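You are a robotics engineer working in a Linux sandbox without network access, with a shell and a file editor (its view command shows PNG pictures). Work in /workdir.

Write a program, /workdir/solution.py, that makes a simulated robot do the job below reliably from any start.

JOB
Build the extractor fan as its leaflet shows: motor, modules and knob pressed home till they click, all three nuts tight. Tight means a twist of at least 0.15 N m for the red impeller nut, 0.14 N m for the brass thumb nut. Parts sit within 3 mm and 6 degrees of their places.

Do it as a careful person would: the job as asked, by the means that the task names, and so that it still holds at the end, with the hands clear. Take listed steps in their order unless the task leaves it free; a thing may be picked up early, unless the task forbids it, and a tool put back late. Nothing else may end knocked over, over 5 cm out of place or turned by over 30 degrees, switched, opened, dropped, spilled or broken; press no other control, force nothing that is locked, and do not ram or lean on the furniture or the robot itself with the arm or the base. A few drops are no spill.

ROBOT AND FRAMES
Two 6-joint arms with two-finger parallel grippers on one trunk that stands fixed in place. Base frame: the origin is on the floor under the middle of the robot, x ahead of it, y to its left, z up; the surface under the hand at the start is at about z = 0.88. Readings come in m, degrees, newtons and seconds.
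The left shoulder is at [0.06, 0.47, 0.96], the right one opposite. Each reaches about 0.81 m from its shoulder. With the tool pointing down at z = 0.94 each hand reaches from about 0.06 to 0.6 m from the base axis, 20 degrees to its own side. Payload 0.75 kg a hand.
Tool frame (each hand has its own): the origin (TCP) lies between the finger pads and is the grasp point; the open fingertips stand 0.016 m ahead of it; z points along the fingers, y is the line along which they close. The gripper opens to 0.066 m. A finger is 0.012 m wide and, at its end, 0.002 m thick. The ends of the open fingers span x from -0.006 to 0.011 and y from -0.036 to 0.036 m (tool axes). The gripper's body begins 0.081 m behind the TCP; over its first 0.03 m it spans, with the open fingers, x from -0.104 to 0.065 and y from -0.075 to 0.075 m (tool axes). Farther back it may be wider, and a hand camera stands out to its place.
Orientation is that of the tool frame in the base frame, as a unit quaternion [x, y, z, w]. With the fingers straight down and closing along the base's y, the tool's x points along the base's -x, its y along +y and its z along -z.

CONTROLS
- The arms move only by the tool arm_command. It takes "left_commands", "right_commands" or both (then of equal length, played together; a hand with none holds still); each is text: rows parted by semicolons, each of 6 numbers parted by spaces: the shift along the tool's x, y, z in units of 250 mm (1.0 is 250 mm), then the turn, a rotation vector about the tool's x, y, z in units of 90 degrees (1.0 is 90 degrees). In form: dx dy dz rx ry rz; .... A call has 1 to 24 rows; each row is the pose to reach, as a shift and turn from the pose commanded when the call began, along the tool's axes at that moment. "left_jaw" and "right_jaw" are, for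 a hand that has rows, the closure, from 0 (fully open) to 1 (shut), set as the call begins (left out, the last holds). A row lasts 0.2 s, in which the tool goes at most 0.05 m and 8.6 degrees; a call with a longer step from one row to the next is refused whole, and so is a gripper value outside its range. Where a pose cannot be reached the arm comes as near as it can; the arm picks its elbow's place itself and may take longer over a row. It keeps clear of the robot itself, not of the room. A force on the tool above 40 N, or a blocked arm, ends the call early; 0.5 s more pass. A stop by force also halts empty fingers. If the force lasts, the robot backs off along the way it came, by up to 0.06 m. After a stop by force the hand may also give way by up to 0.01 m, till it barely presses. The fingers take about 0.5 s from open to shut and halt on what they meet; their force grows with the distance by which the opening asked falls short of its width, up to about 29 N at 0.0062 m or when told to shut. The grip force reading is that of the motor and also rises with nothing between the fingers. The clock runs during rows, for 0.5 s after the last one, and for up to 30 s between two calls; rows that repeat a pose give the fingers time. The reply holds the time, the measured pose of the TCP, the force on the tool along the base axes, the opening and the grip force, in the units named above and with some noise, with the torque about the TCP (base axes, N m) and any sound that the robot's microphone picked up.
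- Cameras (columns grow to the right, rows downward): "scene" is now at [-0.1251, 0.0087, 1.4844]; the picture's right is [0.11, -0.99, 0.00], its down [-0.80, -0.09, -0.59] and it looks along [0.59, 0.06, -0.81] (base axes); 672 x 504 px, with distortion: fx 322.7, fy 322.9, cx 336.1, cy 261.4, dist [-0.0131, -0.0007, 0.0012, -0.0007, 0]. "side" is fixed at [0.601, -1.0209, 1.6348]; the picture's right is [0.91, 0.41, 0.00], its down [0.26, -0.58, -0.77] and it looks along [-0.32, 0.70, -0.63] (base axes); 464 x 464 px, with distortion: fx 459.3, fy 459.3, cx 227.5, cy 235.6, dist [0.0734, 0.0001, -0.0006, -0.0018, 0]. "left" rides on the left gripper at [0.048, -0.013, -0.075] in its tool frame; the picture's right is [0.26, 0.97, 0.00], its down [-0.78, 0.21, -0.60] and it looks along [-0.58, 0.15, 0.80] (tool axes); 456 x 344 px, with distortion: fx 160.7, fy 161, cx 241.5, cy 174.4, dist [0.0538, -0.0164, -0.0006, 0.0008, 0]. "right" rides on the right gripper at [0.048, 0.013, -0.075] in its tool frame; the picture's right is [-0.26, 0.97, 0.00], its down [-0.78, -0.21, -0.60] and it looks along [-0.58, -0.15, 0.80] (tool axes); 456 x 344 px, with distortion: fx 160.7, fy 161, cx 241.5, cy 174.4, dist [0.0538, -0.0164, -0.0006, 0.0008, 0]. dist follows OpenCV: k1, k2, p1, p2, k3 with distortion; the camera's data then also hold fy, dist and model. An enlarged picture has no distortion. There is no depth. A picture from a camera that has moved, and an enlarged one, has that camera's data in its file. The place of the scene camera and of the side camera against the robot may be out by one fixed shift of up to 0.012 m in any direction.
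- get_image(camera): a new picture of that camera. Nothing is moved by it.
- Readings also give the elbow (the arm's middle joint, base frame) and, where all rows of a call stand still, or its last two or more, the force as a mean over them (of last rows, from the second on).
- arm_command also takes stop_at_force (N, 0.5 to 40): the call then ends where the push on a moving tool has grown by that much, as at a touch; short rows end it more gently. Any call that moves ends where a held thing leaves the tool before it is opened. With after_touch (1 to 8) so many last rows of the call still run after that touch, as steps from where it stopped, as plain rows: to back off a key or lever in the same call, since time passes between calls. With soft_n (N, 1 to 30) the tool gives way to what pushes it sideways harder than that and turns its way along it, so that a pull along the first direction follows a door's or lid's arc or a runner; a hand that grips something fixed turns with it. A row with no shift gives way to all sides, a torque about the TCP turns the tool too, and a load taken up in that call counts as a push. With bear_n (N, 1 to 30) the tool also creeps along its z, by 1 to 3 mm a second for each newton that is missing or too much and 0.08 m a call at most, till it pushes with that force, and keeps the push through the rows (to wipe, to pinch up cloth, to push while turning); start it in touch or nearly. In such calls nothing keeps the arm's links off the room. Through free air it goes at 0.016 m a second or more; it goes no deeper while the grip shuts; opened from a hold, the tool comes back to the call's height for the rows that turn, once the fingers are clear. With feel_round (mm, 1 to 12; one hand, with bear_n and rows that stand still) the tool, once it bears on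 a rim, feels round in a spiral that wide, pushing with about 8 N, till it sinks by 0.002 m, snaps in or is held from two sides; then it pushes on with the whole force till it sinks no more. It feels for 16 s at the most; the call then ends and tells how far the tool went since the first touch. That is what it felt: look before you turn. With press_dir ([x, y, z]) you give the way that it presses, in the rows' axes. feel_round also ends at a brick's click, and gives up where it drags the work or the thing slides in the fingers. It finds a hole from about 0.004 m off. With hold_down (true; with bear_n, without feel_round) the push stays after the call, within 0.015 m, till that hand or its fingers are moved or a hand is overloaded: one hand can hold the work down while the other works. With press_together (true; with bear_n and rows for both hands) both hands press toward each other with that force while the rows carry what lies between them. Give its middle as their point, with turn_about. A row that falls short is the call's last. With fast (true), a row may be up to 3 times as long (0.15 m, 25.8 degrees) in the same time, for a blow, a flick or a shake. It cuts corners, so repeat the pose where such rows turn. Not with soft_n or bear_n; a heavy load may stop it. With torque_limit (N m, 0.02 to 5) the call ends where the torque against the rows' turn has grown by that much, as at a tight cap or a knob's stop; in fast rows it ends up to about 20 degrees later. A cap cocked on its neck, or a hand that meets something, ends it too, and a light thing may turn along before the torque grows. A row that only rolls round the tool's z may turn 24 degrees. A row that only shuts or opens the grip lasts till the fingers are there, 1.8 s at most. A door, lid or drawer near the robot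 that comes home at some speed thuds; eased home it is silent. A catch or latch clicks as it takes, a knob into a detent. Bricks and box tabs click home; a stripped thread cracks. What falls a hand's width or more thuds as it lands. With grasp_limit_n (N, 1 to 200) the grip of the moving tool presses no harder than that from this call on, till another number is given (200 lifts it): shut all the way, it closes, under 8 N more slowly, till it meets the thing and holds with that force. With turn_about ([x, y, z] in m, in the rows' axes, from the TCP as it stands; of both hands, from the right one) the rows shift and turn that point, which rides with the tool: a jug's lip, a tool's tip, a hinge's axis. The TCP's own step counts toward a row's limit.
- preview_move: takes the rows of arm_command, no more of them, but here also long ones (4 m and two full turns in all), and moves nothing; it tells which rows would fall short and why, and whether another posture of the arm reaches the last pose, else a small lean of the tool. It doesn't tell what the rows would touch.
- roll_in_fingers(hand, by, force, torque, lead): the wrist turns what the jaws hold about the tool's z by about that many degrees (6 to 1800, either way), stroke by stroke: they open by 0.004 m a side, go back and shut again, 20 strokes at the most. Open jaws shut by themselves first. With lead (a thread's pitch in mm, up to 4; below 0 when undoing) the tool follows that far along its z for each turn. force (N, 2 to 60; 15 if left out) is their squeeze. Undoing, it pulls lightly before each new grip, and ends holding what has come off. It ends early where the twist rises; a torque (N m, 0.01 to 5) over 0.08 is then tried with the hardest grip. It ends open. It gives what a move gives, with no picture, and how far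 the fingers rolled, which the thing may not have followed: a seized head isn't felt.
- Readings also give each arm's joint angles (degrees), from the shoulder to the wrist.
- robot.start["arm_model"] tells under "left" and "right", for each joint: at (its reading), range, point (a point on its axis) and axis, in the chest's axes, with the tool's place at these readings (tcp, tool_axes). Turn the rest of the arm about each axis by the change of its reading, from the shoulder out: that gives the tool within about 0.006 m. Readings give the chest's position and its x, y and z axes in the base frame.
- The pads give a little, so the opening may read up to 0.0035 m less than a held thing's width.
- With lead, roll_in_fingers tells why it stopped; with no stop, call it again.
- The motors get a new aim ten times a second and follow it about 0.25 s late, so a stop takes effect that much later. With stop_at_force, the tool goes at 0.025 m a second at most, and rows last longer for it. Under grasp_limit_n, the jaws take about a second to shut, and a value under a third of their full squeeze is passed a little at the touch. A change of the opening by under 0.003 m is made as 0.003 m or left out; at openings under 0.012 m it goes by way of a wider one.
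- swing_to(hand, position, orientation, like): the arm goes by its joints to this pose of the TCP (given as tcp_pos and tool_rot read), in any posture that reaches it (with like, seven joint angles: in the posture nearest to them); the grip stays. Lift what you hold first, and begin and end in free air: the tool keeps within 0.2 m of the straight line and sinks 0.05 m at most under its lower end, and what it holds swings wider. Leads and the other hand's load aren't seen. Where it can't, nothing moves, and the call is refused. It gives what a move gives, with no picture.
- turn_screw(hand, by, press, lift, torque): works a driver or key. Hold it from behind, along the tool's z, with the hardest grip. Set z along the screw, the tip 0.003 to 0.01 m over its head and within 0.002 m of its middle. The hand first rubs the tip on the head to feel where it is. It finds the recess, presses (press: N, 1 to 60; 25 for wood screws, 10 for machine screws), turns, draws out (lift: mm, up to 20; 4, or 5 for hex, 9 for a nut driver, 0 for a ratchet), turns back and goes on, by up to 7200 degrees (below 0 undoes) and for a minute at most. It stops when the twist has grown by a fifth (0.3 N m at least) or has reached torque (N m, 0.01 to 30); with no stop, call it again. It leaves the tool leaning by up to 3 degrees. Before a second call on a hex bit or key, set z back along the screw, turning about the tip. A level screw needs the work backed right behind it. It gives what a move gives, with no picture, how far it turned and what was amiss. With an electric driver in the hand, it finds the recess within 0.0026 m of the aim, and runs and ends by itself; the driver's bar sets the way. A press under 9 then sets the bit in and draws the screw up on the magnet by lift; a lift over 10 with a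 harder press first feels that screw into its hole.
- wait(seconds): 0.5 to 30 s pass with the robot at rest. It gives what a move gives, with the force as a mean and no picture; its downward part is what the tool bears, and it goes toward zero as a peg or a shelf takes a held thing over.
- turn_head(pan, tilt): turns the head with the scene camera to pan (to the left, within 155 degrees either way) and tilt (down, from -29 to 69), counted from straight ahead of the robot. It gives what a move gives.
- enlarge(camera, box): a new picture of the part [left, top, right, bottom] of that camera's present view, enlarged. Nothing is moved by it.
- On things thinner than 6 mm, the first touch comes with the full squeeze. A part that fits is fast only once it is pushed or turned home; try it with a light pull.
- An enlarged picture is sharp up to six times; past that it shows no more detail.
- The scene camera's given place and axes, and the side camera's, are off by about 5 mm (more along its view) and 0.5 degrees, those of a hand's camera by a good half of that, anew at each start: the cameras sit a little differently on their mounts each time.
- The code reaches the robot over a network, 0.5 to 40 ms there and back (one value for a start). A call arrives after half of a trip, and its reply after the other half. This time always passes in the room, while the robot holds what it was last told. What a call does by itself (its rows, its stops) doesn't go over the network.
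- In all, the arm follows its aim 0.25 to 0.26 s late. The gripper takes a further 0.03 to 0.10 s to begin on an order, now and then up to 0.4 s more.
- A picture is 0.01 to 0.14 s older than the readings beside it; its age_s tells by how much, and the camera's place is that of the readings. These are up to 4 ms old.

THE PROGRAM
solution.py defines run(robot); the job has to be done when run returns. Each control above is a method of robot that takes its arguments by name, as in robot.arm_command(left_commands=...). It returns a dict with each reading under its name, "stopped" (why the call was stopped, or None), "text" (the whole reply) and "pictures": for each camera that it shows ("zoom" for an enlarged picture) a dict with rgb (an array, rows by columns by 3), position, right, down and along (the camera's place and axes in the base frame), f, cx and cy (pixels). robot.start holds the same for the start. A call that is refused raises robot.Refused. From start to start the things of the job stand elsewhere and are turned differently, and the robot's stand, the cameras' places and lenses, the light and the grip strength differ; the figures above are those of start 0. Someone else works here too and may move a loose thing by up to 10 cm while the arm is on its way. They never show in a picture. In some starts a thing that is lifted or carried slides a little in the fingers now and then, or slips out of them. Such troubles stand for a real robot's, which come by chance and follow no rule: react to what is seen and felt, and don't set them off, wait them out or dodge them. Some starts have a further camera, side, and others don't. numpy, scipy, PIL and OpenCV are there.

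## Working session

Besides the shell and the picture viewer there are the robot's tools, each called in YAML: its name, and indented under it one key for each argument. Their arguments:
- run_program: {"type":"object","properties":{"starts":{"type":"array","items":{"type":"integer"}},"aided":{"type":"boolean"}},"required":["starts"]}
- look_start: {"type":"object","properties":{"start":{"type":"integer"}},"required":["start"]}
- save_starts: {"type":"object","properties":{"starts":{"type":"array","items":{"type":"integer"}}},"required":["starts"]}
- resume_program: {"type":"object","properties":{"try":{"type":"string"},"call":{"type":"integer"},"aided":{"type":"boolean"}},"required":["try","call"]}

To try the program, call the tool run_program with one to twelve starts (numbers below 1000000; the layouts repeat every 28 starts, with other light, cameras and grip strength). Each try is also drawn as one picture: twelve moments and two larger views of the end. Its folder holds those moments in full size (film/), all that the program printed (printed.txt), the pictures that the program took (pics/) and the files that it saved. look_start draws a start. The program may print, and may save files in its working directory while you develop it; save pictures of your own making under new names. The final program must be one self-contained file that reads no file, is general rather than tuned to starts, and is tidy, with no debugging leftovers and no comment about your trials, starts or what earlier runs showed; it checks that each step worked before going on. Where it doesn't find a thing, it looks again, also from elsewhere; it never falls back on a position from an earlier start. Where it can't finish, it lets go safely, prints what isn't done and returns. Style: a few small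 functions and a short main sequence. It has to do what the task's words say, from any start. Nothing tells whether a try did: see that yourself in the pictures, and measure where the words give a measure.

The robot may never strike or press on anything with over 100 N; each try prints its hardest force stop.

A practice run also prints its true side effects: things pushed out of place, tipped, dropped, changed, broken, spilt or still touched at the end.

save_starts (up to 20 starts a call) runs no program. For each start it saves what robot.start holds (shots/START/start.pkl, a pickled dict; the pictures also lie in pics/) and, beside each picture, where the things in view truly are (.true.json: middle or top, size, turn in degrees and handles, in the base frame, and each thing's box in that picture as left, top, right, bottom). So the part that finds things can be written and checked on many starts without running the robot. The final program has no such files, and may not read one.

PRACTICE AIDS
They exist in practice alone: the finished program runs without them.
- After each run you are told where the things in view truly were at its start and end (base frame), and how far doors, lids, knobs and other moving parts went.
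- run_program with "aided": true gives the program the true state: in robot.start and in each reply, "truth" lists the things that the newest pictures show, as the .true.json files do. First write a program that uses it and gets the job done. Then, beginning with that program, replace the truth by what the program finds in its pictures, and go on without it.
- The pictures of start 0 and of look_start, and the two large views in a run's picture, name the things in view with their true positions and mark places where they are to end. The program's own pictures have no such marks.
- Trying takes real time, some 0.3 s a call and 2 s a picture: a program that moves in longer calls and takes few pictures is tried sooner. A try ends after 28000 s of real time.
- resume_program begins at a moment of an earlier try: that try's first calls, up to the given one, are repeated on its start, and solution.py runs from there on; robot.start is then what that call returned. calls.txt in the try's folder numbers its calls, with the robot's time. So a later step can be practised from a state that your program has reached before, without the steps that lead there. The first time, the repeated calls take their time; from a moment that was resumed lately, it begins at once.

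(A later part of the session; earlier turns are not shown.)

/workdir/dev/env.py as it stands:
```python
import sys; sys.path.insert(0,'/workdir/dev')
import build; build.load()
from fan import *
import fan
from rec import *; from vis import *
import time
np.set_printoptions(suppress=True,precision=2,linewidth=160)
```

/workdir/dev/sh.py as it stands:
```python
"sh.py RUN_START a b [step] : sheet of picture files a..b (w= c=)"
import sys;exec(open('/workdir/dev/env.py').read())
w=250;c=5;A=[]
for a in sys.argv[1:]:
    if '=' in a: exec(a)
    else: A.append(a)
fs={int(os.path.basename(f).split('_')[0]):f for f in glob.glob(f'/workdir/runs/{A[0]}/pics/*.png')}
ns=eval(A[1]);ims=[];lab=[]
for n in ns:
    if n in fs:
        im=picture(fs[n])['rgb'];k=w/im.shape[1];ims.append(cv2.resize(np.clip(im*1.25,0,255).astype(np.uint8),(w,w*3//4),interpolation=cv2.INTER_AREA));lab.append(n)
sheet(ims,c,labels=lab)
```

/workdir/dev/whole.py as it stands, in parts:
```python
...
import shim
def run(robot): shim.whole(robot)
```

View /tmp/m.png

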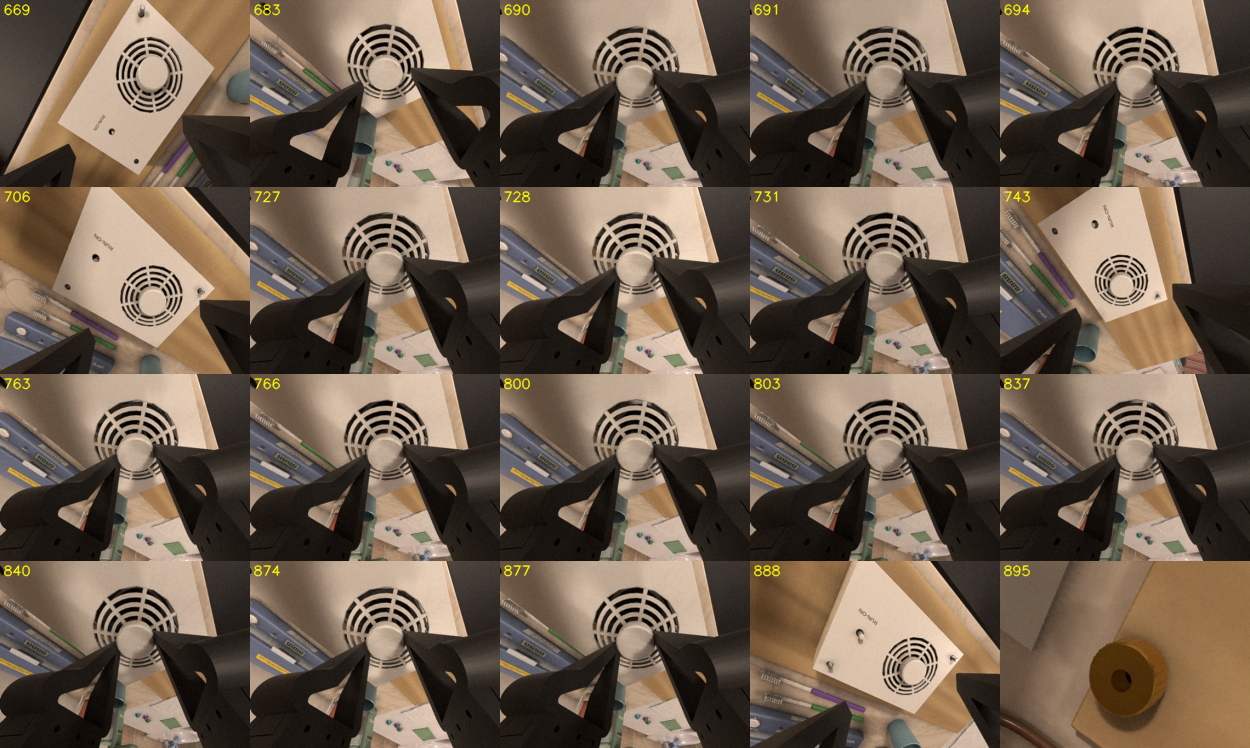

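```bash
cd /workdir && ls runs/070_start309/pics | grep png | awk -F_ '$1>655 && $1<760 {printf "%s ",$1}'; python dev/sh.py 070_start309 "[655,658,672,695,709,746]" w=420 c=3; sed -n 60,128p src/f_arm.py; grep -n "def cover_shape" -A22 src/c_parts.py; grep -n "^STUDS\|^SEAT\|SOCKET =" src/*.py; grep -n "def housing_shape" -A22 src/c_parts.py
```

```text
657 658 669 673 674 675 676 677 679 681 683 690 691 692 694 695 706 710 711 712 713 714 716 718 720 727 728 729 731 732 743 747 748 749 750 751 753 755 757         self.track_aim(ended and not options.keys() & {"bear_n", "soft_n"})
        return ended

    def stay(self, rows, gap=None, **options):
        return self.command([self.aim] * rows, gap, **options)

    def slack(self):
        """Degrees by which the aim of a joint must lead it, either way, to overcome its friction."""
        load = norm(self.chain.frames(self.q)[0][4, :2] - self.chain.shoulder[:2])
        return np.array([[-0.07, -0.3 - 2.2 * load, -0.3, -0.06, -0.2, -0.05], [0.07, 0.35 + load, 0.25, 0.06, 0.2, 0.05]])

    def follow(self, path, pace=1.0, rest=1, learn=0.0, **options):
        """Goes through a list of joint angles; with learn, that share of the error is made up for from then on."""
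        if path[-1][4] < 6:
            raise Trouble(f"the {self.side} wrist can't bend that way")
        at, slack, path = self.q, self.slack(), np.array(path, float)
        path[:, 5] = np.unwrap([at[5], *path[:, 5]], period=360)[1:].clip(-171, 171)
        aims = [self.chain.joints(self.aim) + self.offsets]
        lead = np.clip(aims[0] - at - self.trim, *slack * 0.6)
        for q in path:
            moving = abs(q - at) > 0.08
            lead = np.where(moving, np.where(q > at, slack[1], slack[0]), lead)
            at = np.where(moving, q, at)
            aims.append(q + lead + self.trim)
        rows = [self.chain.tool(q - self.offsets) for q in self.paced(aims, pace)]
        rows += rows[-1:] * rest
        for chunk in np.array_split(rows, (len(rows) - 1) // 24 + 1):
            if not self.command(chunk, **options):
                return False
        self.trim = self.trim + learn * np.clip(path[-1] - self.q, -1, 1)
        return True

    def paced(self, aims, pace):
        """Evenly spaced rows along a path of joint aims."""
        fine = np.vstack([np.linspace(a, b, int(abs(b - a).max() / 2) + 2)[1:] for a, b in zip(aims, aims[1:])])
        fine = np.vstack([aims[0], fine])
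        poses = [self.chain.tool(q) for q in fine]
        steps = [max(norm(B[:3, 3] - A[:3, 3]) / 0.038, norm(rotvec(inv(A) @ B)) / 7.2) for A, B in zip(poses, poses[1:])]
        clock = np.r_[0, np.cumsum(steps)] / pace
        times = np.linspace(0, clock[-1], int(clock[-1]) + 2)[1:]
        return list(np.column_stack([np.interp(times, clock, column) for column in fine.T]))

    def straight(self, T):
        """Joint angles along the straight way to a pose."""
        start = self.T
        n = int(max(norm(T[:3, 3] - start[:3, 3]) / (6 * MM), norm(rotvec(inv(start) @ T)) / 4)) + 1
        return [self.chain.joints(between(start, T, (k + 1) / n)) for k in range(n)]

    def line(self, T, pace=0.35, **options):
        return self.follow(self.straight(T), pace, **options)

    def bear(self, force):
        """Leans straight down with about that force; the shoulder is left ready to follow what gives way."""
        points, axes, T = self.chain.frames(self.q)
        lead = self.SOFTNESS * (axes * np.cross(T[:3, 3] - points, -force * Z)).sum(1)
        lead[1] += self.slack()[1, 1]
        goal = self.chain.tool(self.q + lead - self.offsets)
        self.command([between(self.aim, goal, share) for share in (*np.linspace(0, 1, 3 + int(force / 8))[1:], 1)])

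    def glide(self, point, by):
        """Takes the load off and moves a point sideways, while friction holds the shoulder and so the height."""
        weights = np.array([0.1, 0.1, 1, 1 / MM, 1 / MM, 1 / MM])
        jacobian = self.chain.jacobian(self.q, point) * [1, 0, 1, 1, 1, 1] * weights[:, None]
        step = np.linalg.solve(jacobian.T @ jacobian + 0.05 * np.eye(6), jacobian.T @ (np.r_[0, 0, 0, by] * weights))
        step += self.slack()[1] * np.clip(step / 0.3, -1, 1)
        start = self.q - self.offsets + [0, 0.15, 0, 0, 0, 0]
        aims = [self.chain.tool(start + step * share) for share in (0, 0, 0.25, 0.5, 0.75, 1)]
        self.command([between(self.aim, aims[0], 0.5), *aims])

36:def cover_shape(s, z):
37-    """Adds the cover to a shape, with its rim at that height."""
38-    s.box(90, 65, z, z + 53).tube(19, z + 53, z + 67, SEAT, rims=(1,))
39-    for k, r in enumerate((44.4, 37.6, 34.2, 30.6, 26.8, 23.3)):
40-        s.circle(r, z + 53, SEAT, (-1) ** (k + 1))
41-    for at in STUDS:
42-        s.circle(3.5, z + 53, at, -1)
43-    return s.circle(4.1, z + 53, BLUE_SOCKET, -1)
44-
45-
46-def brass_nut_shape():
47-    return Shape(1).tube(11, 0.5, 12.2, hole=3.3, rims=(0,)).tube(10.3, 12.2, 13, hole=3.3, rims=(1,), sides=False)
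48-
49-
50-def cap_shape(r, height):
51-    return Shape(1).tube(r, 0, height - 1.5, rims=(0,)).tube(0.93 * r, height - 1.5, height, rims=(1,), sides=False)
52-
53-
54-def capacitor_shape():
55-    s = Shape(1.5).tube(8.9, 0, 1, rims=(0,), sides=False).tube(10, 1, 41)
56-    return s.tube(8.9, 41, 42, rims=(1,), sides=False).circle(7.1, 42.1)
57-
58-
src/c_parts.py:3:SEAT, STUDS = (-27, 0), ((75, 50), (-75, -50))
src/c_parts.py:4:GREEN_SOCKET, BLUE_SOCKET, ROUND_SOCKET = (47, 40), (60, -2), (58, -43)
12:def housing_shape():
13-    s = Shape(2.5).slab(87, 62, 0, FLOOR).box(90, 65, 0, WALL, wall=3, inner_foot=False).rectangle(87, 62, FLOOR, side=-1)
14-    for at in (GREEN_SOCKET, BLUE_SOCKET):
15-        s.box(17.5, 12.5, FLOOR, 11, at, wall=3)
16-    s.tube(26.5, FLOOR, 11, SEAT, hole=22.5).tube(13.2, FLOOR, 11, ROUND_SOCKET, hole=10.6)
17-    for at in STUDS:
18-        s.tube(5, FLOOR, 33, at).tube(2.8, 33, 91, at, rims=(1,))
19-    return s
20-
21-
22-def impeller_shape():
23-    s = Shape().tube(15.7, 0, 28, hole=4.2, rims=(1,))
24-    blade = np.array([[x, y, 8.3 + 0.4 * y] for x, y in ((13, -4.9), (41.2, -14.7), (41.2, 14.4), (13, 4.8))])
25-    for k in range(7):
26-        corners = blade @ rot(Z * k * 360 / 7).T
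27-        s.block(np.vstack([corners - 1.2 * Z, corners]), [(4, 5), (5, 6), (6, 7)])
28-    return s
29-
30-
31-def motor_shape():
32-    s = Shape(1.5).tube(22, 0.4, 21.9).tube(21, 21.9, 23, rims=(1,), sides=False).tube(3.5, 23, 61.5)
33-    return s.circle(22.1, 7.8).circle(22.1, 16.7).circle(17.85, 23).circle(19.05, 23)
34-
```

View /tmp/m.png

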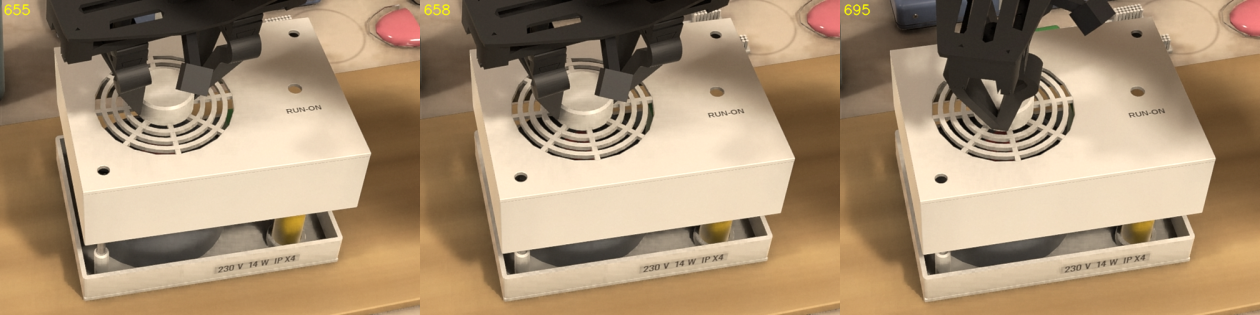

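```bash
cd /workdir && python dev/sh.py 070_start309 "[673,710,747,669,706,743]" w=420 c=3; for d in runs/059* runs/061* runs/064* runs/068*; do awk -v d=${d##*start} '/inspect cover/{f=1} f&&/height_above/{s=s" "$0} /DONE cover/{gsub(/#[0-9]+ [0-9]+ height_above/,"",s);print d, s;exit}' $d/log.txt | cut -c1-220; done
```

```text
114   [ 0.  -0.5 10.5]  [ 0.  -0.5 10.5]
120   [ 0.4  1.2 15. ]  [ 1.   0.8 10.7]
121   [ 0.4 -1.1 10.3]  [ 0.1 -1.3  8.3]
122   [-0.2 -0.  10.7]  [-0.3  0.5  8.9]
123   [ 3.2 -1.1 15.5]  [ 0.5 -0.6 12.2]  [0.5 0.7 9.5]
124   [-0.3 -0.  12.3]  [-0.3 -0.3 10.7]
125   [-1.   0.5 13.1]  [-0.6 -0.2 10. ]
127   [-0.6 -1.3 11.2]  [-0.5 -0.5 10.9]
128   [-0.2 -0.3 12.3]  [-0.5 -0.1 10.4]
129   [ 0.2  0.3 12.3]  [ 0.8  0.3 10.4]
134   [-0.  -0.8 13.1]  [-1.  -0.5  7.5]
137   [ 0.8 -0.5 12.6]  [-0.9  0.7  8. ]
141   [ 0.4 -0.5 12.8]  [0.7 0.3 9.2]
143   [ 0.7 -0.5 13. ]  [0.2 0.5 8.9]
144   [ 0.4  1.3 10.7]  [0.4 0.9 9.6]
145   [ 0.2 -0.6 12.4]  [-0.8  0.8  8.3]
147   [-0.  -0.8 15.2]  [ 0.5 -1.  10.1]
154   [-0.2  1.1 14.7]  [-0.2  0.3  7.6]
158   [-0.1  0.4 11.7]  [0.1 0.3 6.9]
159   [ 1.2 -0.5 14.6]  [ 1.3 -0.2 11.1]
160   [ 0.4 -0.7 13.6]  [ 0.2 -0.4 10.1]
161   [-0.2 -0.1 12.2]  [ 0.8 -0.3  9.4]
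163   [-0.4  0.4 10.4]  [0.  0.9 7.6]
164   [-0.  -0.6 11.7]  [-0.1 -0.   9.8]
143   [ 0.5 -0.6 13.6]  [0.7 0.  5.1]
144   [-0.1 -0.8 11.9]  [ 0.2 -0.5  8.8]
147   [0.1 0.  8.5]  [ 0.1 -0.2  6.5]
163   [ 0.5  0.1 13.3]  [0.7 0.  9.2]
169   [-0.5  0.4 13.5]  [-0.6  0.8  8.9]
170   [-0.5 -0.4 11.8]  [ 0.2 -0.7  7.5]
174   [-0.5  0.7 11.8]  [-0.5  0.4 10.1]
176   [ 1.9  0.5 10.9]  [0.4 0.6 6.6]
178   [-0.1  0.   9.3]  [-0.3  0.3  5.3]
```

View /tmp/m.png

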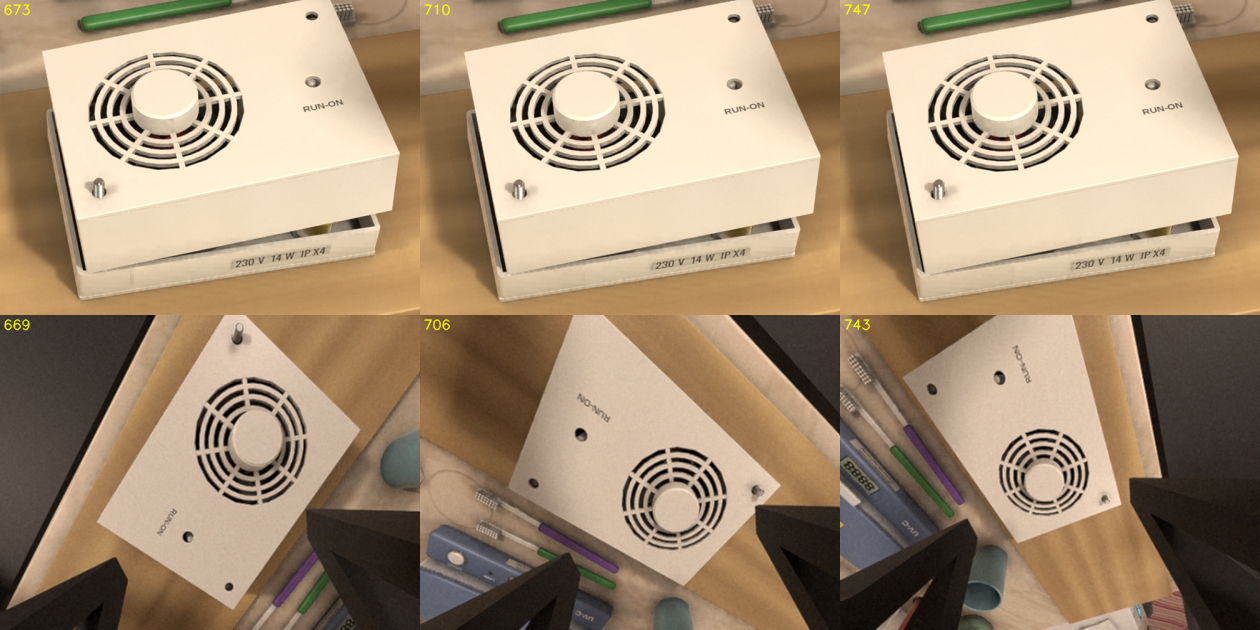

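```bash
cd /workdir && python dev/sh.py 070_start306 "[714,721,723,725,736,740,742,747,750,756,766,803,807,809,814,817,823,842,846,848,859,864,870,879,883]"; sed -n 700,870p runs/070_start306/calls.txt | awk '{printf "%s%s ", $1,substr($4,1,1)}'; grep -v "arm_command$\|enlarge$\|get_image$" runs/070_start306/calls.txt | head; sed -n 1,100p src/h_room.py
```

```text
700a 701e 702a 703a 704a 705e 706e 707e 708e 709a 710e 711a 712a 713a 714e 715e 716e 717e 718a 719e 720a 721a 722a 723e 724e 725e 726e 727a 728e 729a 730a 731a 732e 733e 734e 735e 736a 737e 738a 739a 740a 741e 742e 743e 744e 745a 746e 747a 748a 749a 750e 751a 752e 753a 754a 755a 756a 757e 758a 759a 760e 761a 762a 763a 764a 765a 766e 767a 768a 769a 770e 771e 772e 773e 774a 775e 776a 777a 778a 779e 780e 781e 782e 783a 784e 785a 786a 787a 788e 789a 790e 791a 792a 793a 794a 795a 796a 797a 798a 799a 800a 801e 802a 803a 804a 805a 806e 807a 808a 809a 810a 811a 812e 813a 814a 815e 816e 817e 818e 819a 820e 821a 822e 823a 824e 825a 826a 827a 828a 829a 830a 831e 832a 833e 834e 835a 836e 837e 838a 839a 840a 841a 842a 843a 844e 845e 846a 847a 848a 849a 850a 851a 852a 853a 854e 855e 856a 857e 858e 859a 860a 861a 862a 863a 864a 865a 866a 867a 868a 869a 870a # ---------------------------------------------------------------- free space

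COUNTER, BOARD = 0.880, 0.889
BOARD_SHAPE = Shape(6).box(110, 380, -9, 0)
# What stands round the board: x from, x to, y from, y to (from the board's middle) and height.
TOPS = ((-0.14, 0.6, -0.9, 0.385, COUNTER), (-0.11, 0.11, -0.38, 0.38, BOARD))
FLAT_CLUTTER = ((0.130, 0.182, -0.140, 0.060, 0.897), (0.130, 0.188, -0.234, -0.186, 0.892),
                (0.122, 0.175, -0.425, -0.286, 0.922))
MUG = ((0.131, 0.193, 0.143, 0.167, 0.976), (0.139, 0.185, 0.132, 0.178, 0.976), (0.150, 0.174, 0.124, 0.186, 0.976))
STERILISER = ((0.202, 0.6, -0.17, 0.066, 0.922), (0.238, 0.6, -0.17, 0.066, 0.945), (0.285, 0.6, -0.195, 0, 0.91))
CLEANER = ((0.178, 0.6, -0.46, -0.241, 0.932), (0.185, 0.6, -0.46, -0.33, 0.95), (0.22, 0.6, -0.46, -0.239, 1.0))
DISPENSER = ((0.235, 0.6, 0.13, 0.40, 1.11), (0.183, 0.24, 0.28, 0.326, 1.06))
TALL_CLUTTER = (*MUG, *STERILISER, *CLEANER, *DISPENSER, (0.06, 0.6, -0.9, -0.48, 1.15), (0.34, 0.6, -0.9, 0.9, 1.40))
LEAFLET = ((-0.1, 0.12, -0.6, 0, 0.885), *((x, 0.06, -0.6, 0, 1.063 + 1.73 * x) for x in np.arange(-0.1, 0.05, 0.006)))
BARE, TIGHT, CLOSE, ROOMY, WIDE, HIGH = range(6)


class Terrain:
    """The height of everything on the counter but for some parts, with several margins."""

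    CELL = 2 * MM
    CORNER, SIZE = np.array([-0.1, -0.9]), np.array([500, 900])
    MARGINS = {CLOSE: (1, 1), ROOMY: (3, 2.5), WIDE: (6, 10), HIGH: (10, 22)}  # cells sideways, millimetres upward

    def __init__(self, rig, *left_out):
        self.mishaps = rig.mishaps
        heights = self.with_boxes(np.full(self.SIZE, COUNTER - 0.02, np.float32), rig.board, *TOPS)
        for part in (rig.housing, *rig.parts):
            if part.T is not None and part not in (*left_out, *(arm.held for arm in rig.arms)):
                points = apply(part.T, part.skin)
                np.maximum.at(heights, tuple(self.cells(points).T), points[:, 2].astype(np.float32))
        crowded = self.with_boxes(self.with_boxes(heights, rig.leaflet, *LEAFLET), rig.board, *TALL_CLUTTER)
        self.maps = [np.maximum(cv2.erode(each, np.ones((3, 3))), each - 6 * MM) for each in (heights, crowded)]
        heights = self.with_boxes(crowded, rig.board, *FLAT_CLUTTER)
        for n, up in self.MARGINS.values():
            self.maps.append(cv2.dilate(heights, cv2.getStructuringElement(cv2.MORPH_ELLIPSE, (2 * n + 1,) * 2)) + up * MM)

    def with_boxes(self, heights, frame, *boxes):
        for x0, x1, y0, y1, top in boxes:
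            outline = self.cells(apply(frame, np.array([[x0, y0, 0], [x1, y0, 0], [x1, y1, 0], [x0, y1, 0]])))
            heights = np.maximum(heights, cv2.fillConvexPoly(np.zeros_like(heights), outline[:, ::-1].copy(), top))
        return heights

    def cells(self, points):
        return np.clip(np.rint((points[..., :2] - self.CORNER) / self.CELL), 0, self.SIZE - 1).astype(np.int32)

    def lack(self, poses, points, margin):
        """For each pose, how much higher it would have to be to keep the points clear."""
        lacks = []
        for chunk in np.array_split(poses.astype(np.float32), len(poses) // 500 + 1):
            placed = points.astype(np.float32) @ chunk[:, :3, :3].transpose(0, 2, 1) + chunk[:, None, :3, 3]
            cells = self.cells(placed)
            lacks.append((self.maps[margin][cells[..., 0], cells[..., 1]] - placed[..., 2]).max(1, initial=-1))
        return np.concatenate(lacks)

    def unsunk(self, part):
        """The pose of a part, raised if it seems to reach below all that is under it."""
        ground = self.maps[BARE][tuple(self.cells(part.corners).T)].min()
        return shift(max(ground - part.corners[:, 2].min(), 0) * Z) @ part.T

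    def in_sight(self, points, eyes):
        """For each eye, which of the points nothing hides from it."""
        ways, clear = unit(eyes[:, None] - points), True
        for distance in np.arange(0.004, 0.15, 0.004):
            cells = self.cells(points + distance * ways)
            clear &= self.maps[CLOSE][cells[..., 0], cells[..., 1]] < points[:, 2] + distance * ways[..., 2]
        return clear

    def admits(self, poses, gap, margin):
        """Which poses of the tool are free; the hand's body gets a wider margin than the fingers."""
        tips, body = gripper_points(round(gap, 3))
        free = np.ones(len(poses), bool)
        wider = margin + (margin != TIGHT)
        for points, level in ((body[::23], wider), (tips[::11], margin), (body, wider), (tips, margin)):
            if free.any():
                free[free] = self.lack(poses[free], points, level) < 0
        return free


def travel(arm, goal, **options):
    """Goes to a pose, high enough to pass over what lies between. A load is kept low till it has to rise."""
    chain, start, end = arm.chain, arm.q, arm.chain.joints(goal)
    poses = np.array([chain.tool(q) for q in np.linspace(start, end, int(abs(end - start).max() / 2.5) + 3)])
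    poses[:, :3, 3] = np.linspace(poses[0, :3, 3], goal[:3, 3], len(poses))
    points = np.vstack(gripper_points(round(max(arm.gap, options.get("gap", 0)), 2)))
    if arm.held:
        points = np.vstack([points, apply(arm.load, arm.held.coarse)])
    lack = Terrain(arm.rig).lack(poses, points, HIGH)
    hurdles = (poses[:, :3, 3] + np.outer(lack, Z))[lack > 0]

    def raised(T, share=1.0):
        away = np.maximum(norm(hurdles[:, :2] - T[:2, 3], axis=1) - 0.04, 0) * bool(arm.held)
        height = max(hurdles[:, 2] - 0.7 * away, default=0)
        return chain.joints(chain.reaching(shift(Z * max(height - T[2, 3], 0) * share) @ T))

    shares = np.linspace(0, 1, 5)
    path = [raised(poses[0], s) for s in shares] + [raised(T) for T in poses] + [raised(goal, s) for s in shares[::-1]]
    arm.trim = arm.trim / 2
    if not arm.follow(path, learn=0.3, **options):
        raise Trouble(f"the {arm.side} arm was stopped on its way")
```

View /tmp/m.png

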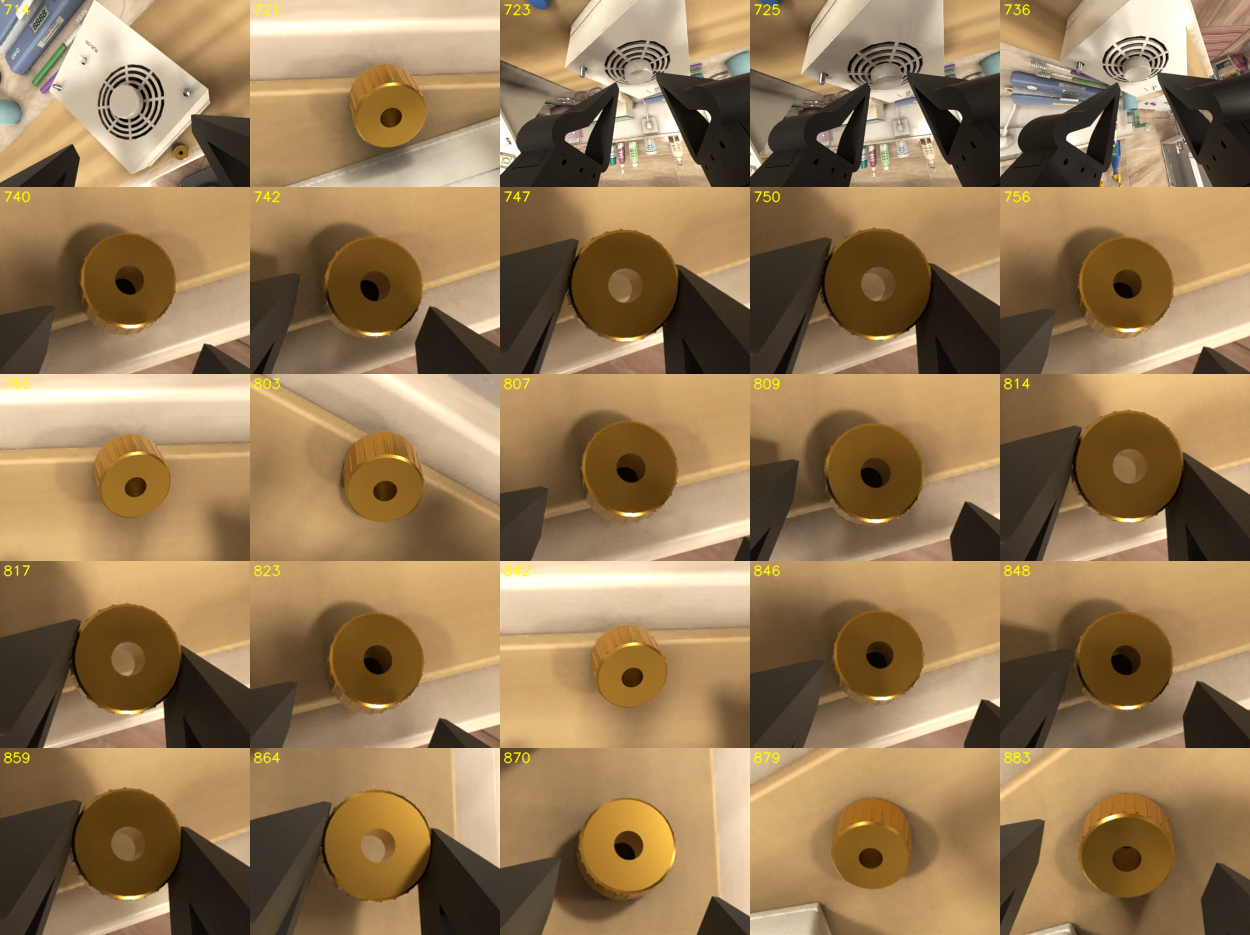

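```bash
cd /workdir && sed -n 60,100p src/i_plan.py; sed -n 126,250p src/i_plan.py; sed -i 's/shim.whole(robot)/shim.whole(robot,tries=10)/' dev/whole.py; cp dev/whole.py solution.py
```

```text
def may_roll_off(rig, part, T):
    """Whether a round part in that pose lies on its side, a short roll from the board's edge."""
    way = np.cross(Z, T[:3, 2]) * 0.65 * part.coarse[:, 0].max()
    track = apply(T, part.coarse.mean(0)) + np.outer([0, -1, 1], way)
    on_board = (abs(apply(inv(rig.board), track)[:, :2]) < [0.11, 0.38]).all(1)
    return part.round and abs(T[2, 2]) < 0.2 and on_board[0] and not on_board.all()


def stopovers(rig, part, terrain, effort=1):
    """Free places on the board, with the part as it lies now or nearer to upright."""
    headings = range(0, 360, 30)
    turns = [rot(Z * a) for a in headings[:1 if part.round else None]]
    if part.T[2, 2] < -0.7:
        turns += [turn @ DOWN for turn in turns]
    if part.T[2, 2] < 0.5:
        side = toward(90 * round(heading(part.unspun(part.T)[2]) / 90))
        turns += [rot(Z * a) @ rot(swing(side, Z)) for a in headings]
    spots = apply(rig.board, np.array([[x, y, 0] for x in np.arange(-4, 5) * 0.021 for y in np.arange(-17, 18) * 0.021]))
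    places = np.array([shift(spot) @ T for T in (part.resting(turn, 0 * Z) for turn in turns) for spot in spots])
    places = places[terrain.lack(places, part.coarse, WIDE) < (Terrain.MARGINS[WIDE][1] + 1) * MM]
    random = np.random.default_rng(0)
    places = np.vstack([random.permutation(places[places[:, 2, 2].round() == up])[:count * effort]
                        for up, count in ((1, 300), (0, 60), (-1, 30))])
    return places[[not may_roll_off(rig, part, T) for T in places]]


def brink_costs(rig, part, places):
    """What speaks against these places, as a part that is dropped there may go over the counter's edge."""
    inside = (inv(rig.board) @ places @ shift(part.middle))[:, 0, 3] + 0.11
    return 30 * np.maximum(min(part.radius + 0.035, 0.11) - inside, 0)


def holds_now(rig, part, terrain):
    """Each arm with each grip, what speaks against taking the part so, and the pose of the tool."""
    holds = [(arm, grip) for arm in rig.arms for grip in part.grips]
    T = part.unspun(terrain.unsunk(part))
    here = [grip_costs(arm, part, grip, T[None], terrain) for arm, grip in holds]
    return holds, np.array([cost[0] for cost, _ in here]), [tools[0] for _, tools in here]



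def plan_move(rig, part, point, least):
    """Arm, part, grip, the tool's pose and a free place for moving a part at least so far from a point, or None."""
    terrain = Terrain(rig, part)
    holds, first, tools = holds_now(rig, part, terrain)
    places = stopovers(rig, part, terrain)
    apart = norm(places[:, :2, 3] - point[:2], axis=1)
    cheap = np.argsort(first)[:30]
    total = np.array([first[k] + grip_costs(holds[k][0], part, holds[k][1], places, terrain)[0] for k in cheap])
    hemmed_in = np.isinf(total[np.isfinite(first[cheap])]).sum(0) / max(np.isfinite(first[cheap]).sum(), 1)
    total += np.where(apart > least, 5 * apart, np.inf) + 4 * (places[:, 2, 2] < 0.5) + 5 * hemmed_in
    total += brink_costs(rig, part, places)
    if not np.isfinite(total.min(initial=np.inf)):
        return None
    k, place = np.unravel_index(total.argmin(), total.shape)
    arm, grip = holds[cheap[k]]
    return arm, part, grip, tools[cheap[k]], places[place]


def plan_aside(rig, part):
    """A move that takes away the loose neighbour which keeps the fingers from a part, or None."""
    def best_grip(*left_out):
        return holds_now(rig, part, Terrain(rig, part, *left_out))[1].min()

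    now = best_grip()
    for other in rig.parts:
        if now < 7 or other is part or other.mounted or other.T is None:
            continue
        if norm(other.centre - part.centre) < other.radius + 0.12 and best_grip(other) < now - 4:
            move = plan_move(rig, other, part.centre, other.radius + 0.08)
            if move:
                return move
    return None


def plan_drag(rig, part):
    """Arm, part, the tool's turn and the way for drawing a part toward the board if no grip fits round it, or None."""
    room = apply(inv(rig.board), part.centre)[0] - 0.115 - part.radius
    if room < 0.015 or np.isfinite(holds_now(rig, part, Terrain(rig, part, rig.housing, *rig.mounted))[1]).any():
        return None
    terrain = Terrain(rig, part)
    ways = np.outer(np.arange(0.015, 0.054, 0.003), -rig.board[:3, 0])
    free = terrain.lack(np.array([shift(way) for way in ways]) @ terrain.unsunk(part), part.coarse, CLOSE) < 4 * MM
    way = ways[max(np.cumprod(free).sum() - 1, 0)]
    tools = np.array([tip_on(part.behind(way), tool_turn(a, lean, a)) for a in range(0, 360, 2) for lean in range(-58, 59, 2)])
    cost = np.array([posture_costs(arm, tools, 8 * MM) for arm in rig.arms]) + 3 * tools[:, 2, 2]
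    for poses in (tools, tools @ BACK, *(shift(way * share - 4 * MM * Z) @ tools for share in (0.5, 1))):
        k = np.flatnonzero(np.isfinite(cost).any(0))
        cost[:, k] += np.where(terrain.admits(poses[k], 0, TIGHT), 0, np.inf)
        cost[:, k] -= sum(0.25 * terrain.admits(poses[k], 0, margin) for margin in (CLOSE, ROOMY))
    side, k = np.unravel_index(cost.argmin(), cost.shape)
    return (rig.arms[side], part, tools[k, :3, :3], way) if np.isfinite(cost[side, k]) else None


def slide_goals(rig):
    """Poses on the board to which the housing could slide, what speaks against each, and which parts are in its way."""
    angles = (-120, -90, *range(-60, 61, 20), 90, 120)
    steps = np.array([(x * 0.015, y * 0.02, a) for x in range(-5, 4) for y in range(-9, 10) for a in angles])

    def after(steps):
        turns = Rotation.from_rotvec(np.outer(steps[:, 2], Z), degrees=True).as_matrix()
        poses = np.tile(rig.housing.T, (len(steps), 1, 1))
        poses[:, :3, :3] = turns @ poses[:, :3, :3]
        poses[:, :2, 3] += steps[:, :2]
        return poses

    corners = np.array([[x, y, 0, 1] for x in (-0.08, 0.08) for y in (-0.055, 0.055)])
    corners = corners @ (inv(rig.board) @ after(steps)).transpose(0, 2, 1)
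    steps = steps[(abs(corners[..., :2]) < [0.11, 0.29]).all((1, 2))]
    cost = 2.5 + 10 * norm(steps[:, :2], axis=1) + abs(steps[:, 2]) / 40 + 4 * (abs(steps[:, 2]) > 60)
    ways = [inv(after(steps * share)).astype(np.float32) for share in np.linspace(0, 1, 9)]
    in_way = np.zeros((len(steps), len(rig.parts)), bool)
    for k, part in enumerate(rig.parts):
        if part.T is not None and not part.mounted:
            points = np.unique(np.round(apply(part.T, part.coarse)[:, :2] / 0.006), axis=0).astype(np.float32) * 0.006
            room = np.array([(abs(points @ B[:, :2, :2].transpose(0, 2, 1) + B[:, None, :2, 3]) - [0.09, 0.065]).max(2).min(1)
                             for B in ways])
            in_way[:, k] = room.min(0) < np.minimum(room[0] - MM, 0.005)
            crowding = 60 * np.maximum(np.minimum(room[0], 0.045) - room[-1].clip(min=0), 0)
            cost += np.where(in_way[:, k], 7 + 100 * part.radius, crowding)
    return after(steps), cost, in_way


def taking_costs(rig, part, handover, *left_out):
    """Roughly, what speaks against getting a part into each hold, by way of a stopover or, at that price, the other hand."""
    holds, first, _ = holds_now(rig, part, Terrain(rig, part, *left_out))
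    if part.mounted:
        return holds, np.zeros((len(holds), 1))
    for arm in rig.arms:
        own = np.array([hold[0] is arm for hold in holds])
        first[own] = np.minimum(first[own], first[own].min() + 4)
    return holds, np.minimum(first, first.min() + handover)[:, None]


def stroke_costs(arm, starts, ends):
    """What speaks against going from these poses of the tool to those without letting go."""
    unwinds = abs(arm.chain.joints(ends) - arm.chain.joints(starts)).max(-1) > 170
    return np.where(unwinds, np.inf, posture_costs(arm, starts) + posture_costs(arm, ends)) / 2


def plan_slide(rig, part):
    """Arm, grip, goal and the parts in the way for sliding the housing, if that makes the part or its place easier to reach."""
    handover = 7 if part.mounted or plan(rig, part) else 60
    holds, first = taking_costs(rig, part, handover)
    staying = (first + home_costs(rig, part, holds, rig.housing.T[None])).min()
    if staying < 9:
        return None
    goals, cost, in_way = slide_goals(rig)
    apart = norm(goals[:, :2, 3] - part.centre[:2], axis=1) - norm(rig.housing.T[:2, 3] - part.centre[:2])
    first = np.where(apart > 0.05, taking_costs(rig, part, handover, rig.housing, *rig.mounted)[1], first)
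    cost += (first + home_costs(rig, part, holds, goals)).min(0)
    goals, in_way, cost = (each[cost < staying - 1] for each in (goals, in_way, cost))
    grips = np.array([grip.T for grip in rig.housing.grips])
    room = room_costs(Terrain(rig), rig.housing.T @ grips, rig.housing.grips[0])
    total = np.array([cost[:, None] + room + stroke_costs(arm, rig.housing.T @ grips, goals[:, None] @ grips)
                      for arm in rig.arms])
    if not total.min(initial=np.inf) < staying:
        return None
    side, goal, grip = np.unravel_index(total.argmin(), total.shape)
    return rig.arms[side], rig.housing.grips[grip], goals[goal], list(compress(rig.parts, in_way[goal]))
```

run_program:
  starts: [305,306,309]
  aided: true

```text
start 305: the program ran to its end; ended at 1151 s after 873 calls; force stops 0; side effects: none; picture: runs/071_start305/film.png
truly, at the start (base frame, m): fan housing middle [0.332, -0.08, 0.934], turned -90.0 degrees; grey duct ring middle [0.377, -0.255, 0.913], turned -90.0 degrees; black impeller middle [0.374, -0.386, 0.903], turned -11.0 degrees; fan cover middle [0.372, 0.28, 0.922], turned -104.0 degrees; fan motor middle [0.281, -0.241, 0.911], turned -10.0 degrees; red impeller nut middle [0.295, -0.399, 0.897], turned 138.0 degrees; blue timer module middle [0.387, 0.055, 0.931], turned -90.0 degrees; green humidity module middle [0.217, -0.201, 0.897], turned 92.0 degrees; yellow capacitor middle [0.425, -0.15, 0.899], turned -66.0 degrees; brass thumb nut middle [0.543, -0.291, 0.886], turned -154.0 degrees; brass thumb nut middle [0.307, -0.464, 0.895], turned 149.0 degrees; blue timer knob middle [0.228, -0.497, 0.89], turned -162.0 degrees; fan parts board middle [0.332, -0.09, 0.884], turned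 -90.0 degrees; tooth mug middle [0.494, 0.065, 0.928], turned 0.0 degrees; toothbrush middle [0.471, -0.135, 0.888], turned -92.0 degrees; toothbrush middle [0.504, -0.125, 0.888], turned -88.0 degrees
truly, at the end (base frame, m): fan housing middle [0.319, -0.115, 0.934], turned -90.0 degrees; grey duct ring middle [0.32, -0.088, 0.917], turned -30.0 degrees; black impeller middle [0.319, -0.087, 0.931], turned -4.0 degrees; fan cover middle [0.319, -0.115, 0.948], turned -90.0 degrees; fan motor middle [0.319, -0.087, 0.924], turned -56.0 degrees; red impeller nut middle [0.319, -0.087, 0.953], turned 160.0 degrees; blue timer module middle [0.318, -0.175, 0.936], turned 89.0 degrees; green humidity module middle [0.359, -0.162, 0.915], turned -90.0 degrees; yellow capacitor middle [0.276, -0.172, 0.914], turned 180.0 degrees; brass thumb nut middle [0.596, -0.292, 0.886], turned -156.0 degrees; brass thumb nut middle [0.369, -0.19, 0.974], turned 163.0 degrees; blue timer knob middle [0.228, -0.497, 0.89], turned -162.0 degrees; fan leaflet middle [0.334, -0.705, 1.013], turned -90.0 degrees; spectacles middle [0.479, -0.445, 0.901], turned -90.0 degrees; face cloth middle [0.454, 0.468, 0.853], its own corners [[0.365, 0.355, 0.853], [0.561, 0.377, 0.854], [0.54, 0.574, 0.853], [0.344, 0.552, 0.853]], 100% lying open; dental retainer middle [0.489, -0.3, 0.885], turned 0.0 degrees
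truly, parts that move: washing machine start button slides from 0 (shut) to 3 (open) mm: -0 at the start, -0 to -0 on the way, -0 at the end; ultraviolet steriliser start button slides from 0 (shut) to 3 (open) mm: -0 at the start, -0 to -0 on the way, -0 at the end; ultrasonic cleaner start button slides from 0 (shut) to 3 (open) mm: -0 at the start, -0 to -0 on the way, -0 at the end; sensor soap dispenser power button slides from 0 (shut) to 3 (open) mm: -0 at the start, -0 to -0 on the way, -0 at the end; ultrasonic cleaner lid turns from 0 (shut) to 98 (open) degrees: -0 at the start, -0 to -0 on the way, -0 at the end; steriliser lid turns from 0 (shut) to 100 (open) degrees: -0 at the start, -0 to -0 on the way, -0 at the end
there is no way to bring the brass nut home
Not done: brass nut, knob

start 306: the program ran to its end; ended at 1535 s after 1121 calls; force stops 8, the hardest at 40 N; side effects: none; picture: runs/071_start306/film.png
truly, at the start (base frame, m): fan housing middle [0.498, 0.001, 0.934], turned -1.0 degrees; grey duct ring middle [0.521, -0.159, 0.913], turned -90.0 degrees; black impeller middle [0.505, -0.315, 0.903], turned 116.0 degrees; fan cover middle [0.462, 0.307, 0.922], turned -144.0 degrees; fan motor middle [0.414, -0.129, 0.92], turned -90.0 degrees; red impeller nut middle [0.369, 0.097, 0.897], turned 177.0 degrees; blue timer module middle [0.532, 0.151, 0.931], turned -90.0 degrees; green humidity module middle [0.465, 0.115, 0.898], turned -66.0 degrees; yellow capacitor middle [0.391, 0.178, 0.899], turned 153.0 degrees; brass thumb nut middle [0.369, -0.136, 0.895], turned -90.0 degrees; brass thumb nut middle [0.38, -0.346, 0.895], turned -85.0 degrees; blue timer knob middle [0.375, -0.207, 0.896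], turned 121.0 degrees; fan parts board middle [0.476, 0.006, 0.884], turned -90.0 degrees; tooth mug middle [0.644, 0.165, 0.928], turned 0.0 degrees; toothbrush middle [0.621, -0.035, 0.888], turned -92.0 degrees; toothbrush middle [0.654, -0.025, 0.888], turned -88.0 degrees
truly, at the end (base frame, m): fan housing middle [0.467, -0.073, 0.934], turned 36.0 degrees; grey duct ring middle [0.444, -0.089, 0.917], turned 8.0 degrees; black impeller middle [0.446, -0.088, 0.931], turned -136.0 degrees; fan cover middle [0.467, -0.072, 0.948], turned 36.0 degrees; fan motor middle [0.444, -0.09, 0.924], turned -100.0 degrees; red impeller nut middle [0.444, -0.09, 0.953], turned -142.0 degrees; blue timer module middle [0.516, -0.039, 0.935], turned -143.0 degrees; green humidity module middle [0.481, -0.013, 0.915], turned 36.0 degrees; yellow capacitor middle [0.539, -0.073, 0.914], turned 156.0 degrees; brass thumb nut middle [0.497, 0.012, 0.974], turned 76.0 degrees; brass thumb nut middle [0.436, -0.158, 0.974], turned 0.0 degrees; blue timer knob middle [0.516, -0.038, 0.976], turned 52.0 degrees; fan leaflet middle [0.482, -0.601, 1.013], turned -91.0 degrees
truly, parts that move: ultraviolet steriliser start button slides from 0 (shut) to 3 (open) mm: -0 at the start, -0 to -0 on the way, -0 at the end; ultrasonic cleaner start button slides from 0 (shut) to 3 (open) mm: -0 at the start, -0 to -0 on the way, -0 at the end; counter top left drawer slides from 0 (shut) to 391 (open) mm: 0 at the start, 0 to 0 on the way, 0 at the end; sensor soap dispenser power button slides from 0 (shut) to 3 (open) mm: -0 at the start, -0 to -0 on the way, -0 at the end; washing machine start button slides from 0 (shut) to 3 (open) mm: -0 at the start, -0 to -0 on the way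, -0 at the end
The fan is built.

start 309: the program ran to its end; ended at 1394 s after 1058 calls; force stops 0; side effects: none; picture: runs/071_start309/film.png
truly, at the start (base frame, m): fan housing middle [0.332, -0.18, 0.934], turned -90.0 degrees; grey duct ring middle [0.377, -0.355, 0.913], turned -90.0 degrees; black impeller middle [0.384, -0.484, 0.903], turned -90.0 degrees; fan cover middle [0.37, 0.177, 0.922], turned 58.0 degrees; fan motor middle [0.266, -0.443, 0.911], turned 88.0 degrees; red impeller nut middle [0.215, -0.378, 0.893], turned 164.0 degrees; blue timer module middle [0.387, -0.045, 0.931], turned -90.0 degrees; green humidity module middle [0.438, -0.098, 0.898], turned -161.0 degrees; yellow capacitor middle [0.423, -0.202, 0.899], turned -13.0 degrees; brass thumb nut middle [0.315, -0.469, 0.895], turned 93.0 degrees; brass thumb nut middle [0.412, -0.558, 0.895], turned 132.0 degrees; blue timer knob middle [0.265, -0.384, 0.896], turned 40.0 degrees; dental retainer middle [0.489, -0.4, 0.885], turned 0.0 degrees; face cloth middle [0.454, 0.368, 0.853], its own corners [[0.365, 0.255, 0.853], [0.561, 0.277, 0.854], [0.54, 0.474, 0.853], [0.344, 0.452, 0.853]], 100% lying open; spectacles middle [0.479, -0.545, 0.901], turned -90.0 degrees; ultraviolet steriliser start button middle [0.553, -0.32, 0.912], slid to -0.0 (shut 0.0, open 0.003)
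truly, at the end (base frame, m): fan housing middle [0.336, -0.173, 0.934], turned -93.0 degrees; grey duct ring middle [0.338, -0.146, 0.917], turned -31.0 degrees; black impeller middle [0.337, -0.145, 0.931], turned -54.0 degrees; fan cover middle [0.336, -0.173, 0.948], turned -93.0 degrees; fan motor middle [0.338, -0.146, 0.924], turned 118.0 degrees; red impeller nut middle [0.338, -0.146, 0.953], turned -165.0 degrees; blue timer module middle [0.331, -0.234, 0.936], turned -93.0 degrees; green humidity module middle [0.374, -0.222, 0.915], turned 88.0 degrees; yellow capacitor middle [0.29, -0.229, 0.914], turned -33.0 degrees; brass thumb nut middle [0.29, -0.096, 0.974], turned 121.0 degrees; brass thumb nut middle [0.382, -0.251, 0.974], turned 151.0 degrees; blue timer knob middle [0.331, -0.234, 0.977], turned 59.0 degrees; fan parts board middle [0.332, -0.189, 0.884], turned -90.0 degrees; face cloth middle [0.454, 0.368, 0.853], its own corners [[0.365, 0.255, 0.853], [0.561, 0.277, 0.854], [0.54, 0.474, 0.853], [0.344, 0.452, 0.853]], 100% lying open; dental retainer middle [0.489, -0.4, 0.885], turned 0.0 degrees; spectacles middle [0.479, -0.545, 0.901], turned -90.0 degrees
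truly, parts that move: ultraviolet steriliser start button slides from 0 (shut) to 3 (open) mm: -0 at the start, -0 to -0 on the way, -0 at the end; washing machine programme dial turns from 0 (shut) to 240 (open) degrees: -0 at the start, -0 to -0 on the way, -0 at the end; ultrasonic cleaner start button slides from 0 (shut) to 3 (open) mm: -0 at the start, -0 to -0 on the way, -0 at the end; sensor soap dispenser power button slides from 0 (shut) to 3 (open) mm: -0 at the start, -0 to -0 on the way, -0 at the end; washing machine start button slides from 0 (shut) to 3 (open) mm: -0 at the start, -0 to -0 on the way, -0 at the end; counter top left drawer slides from 0 (shut) to 391 (open) mm: 0 at the start, 0 to 0 on the way, 0 at the end
The fan is built.
```

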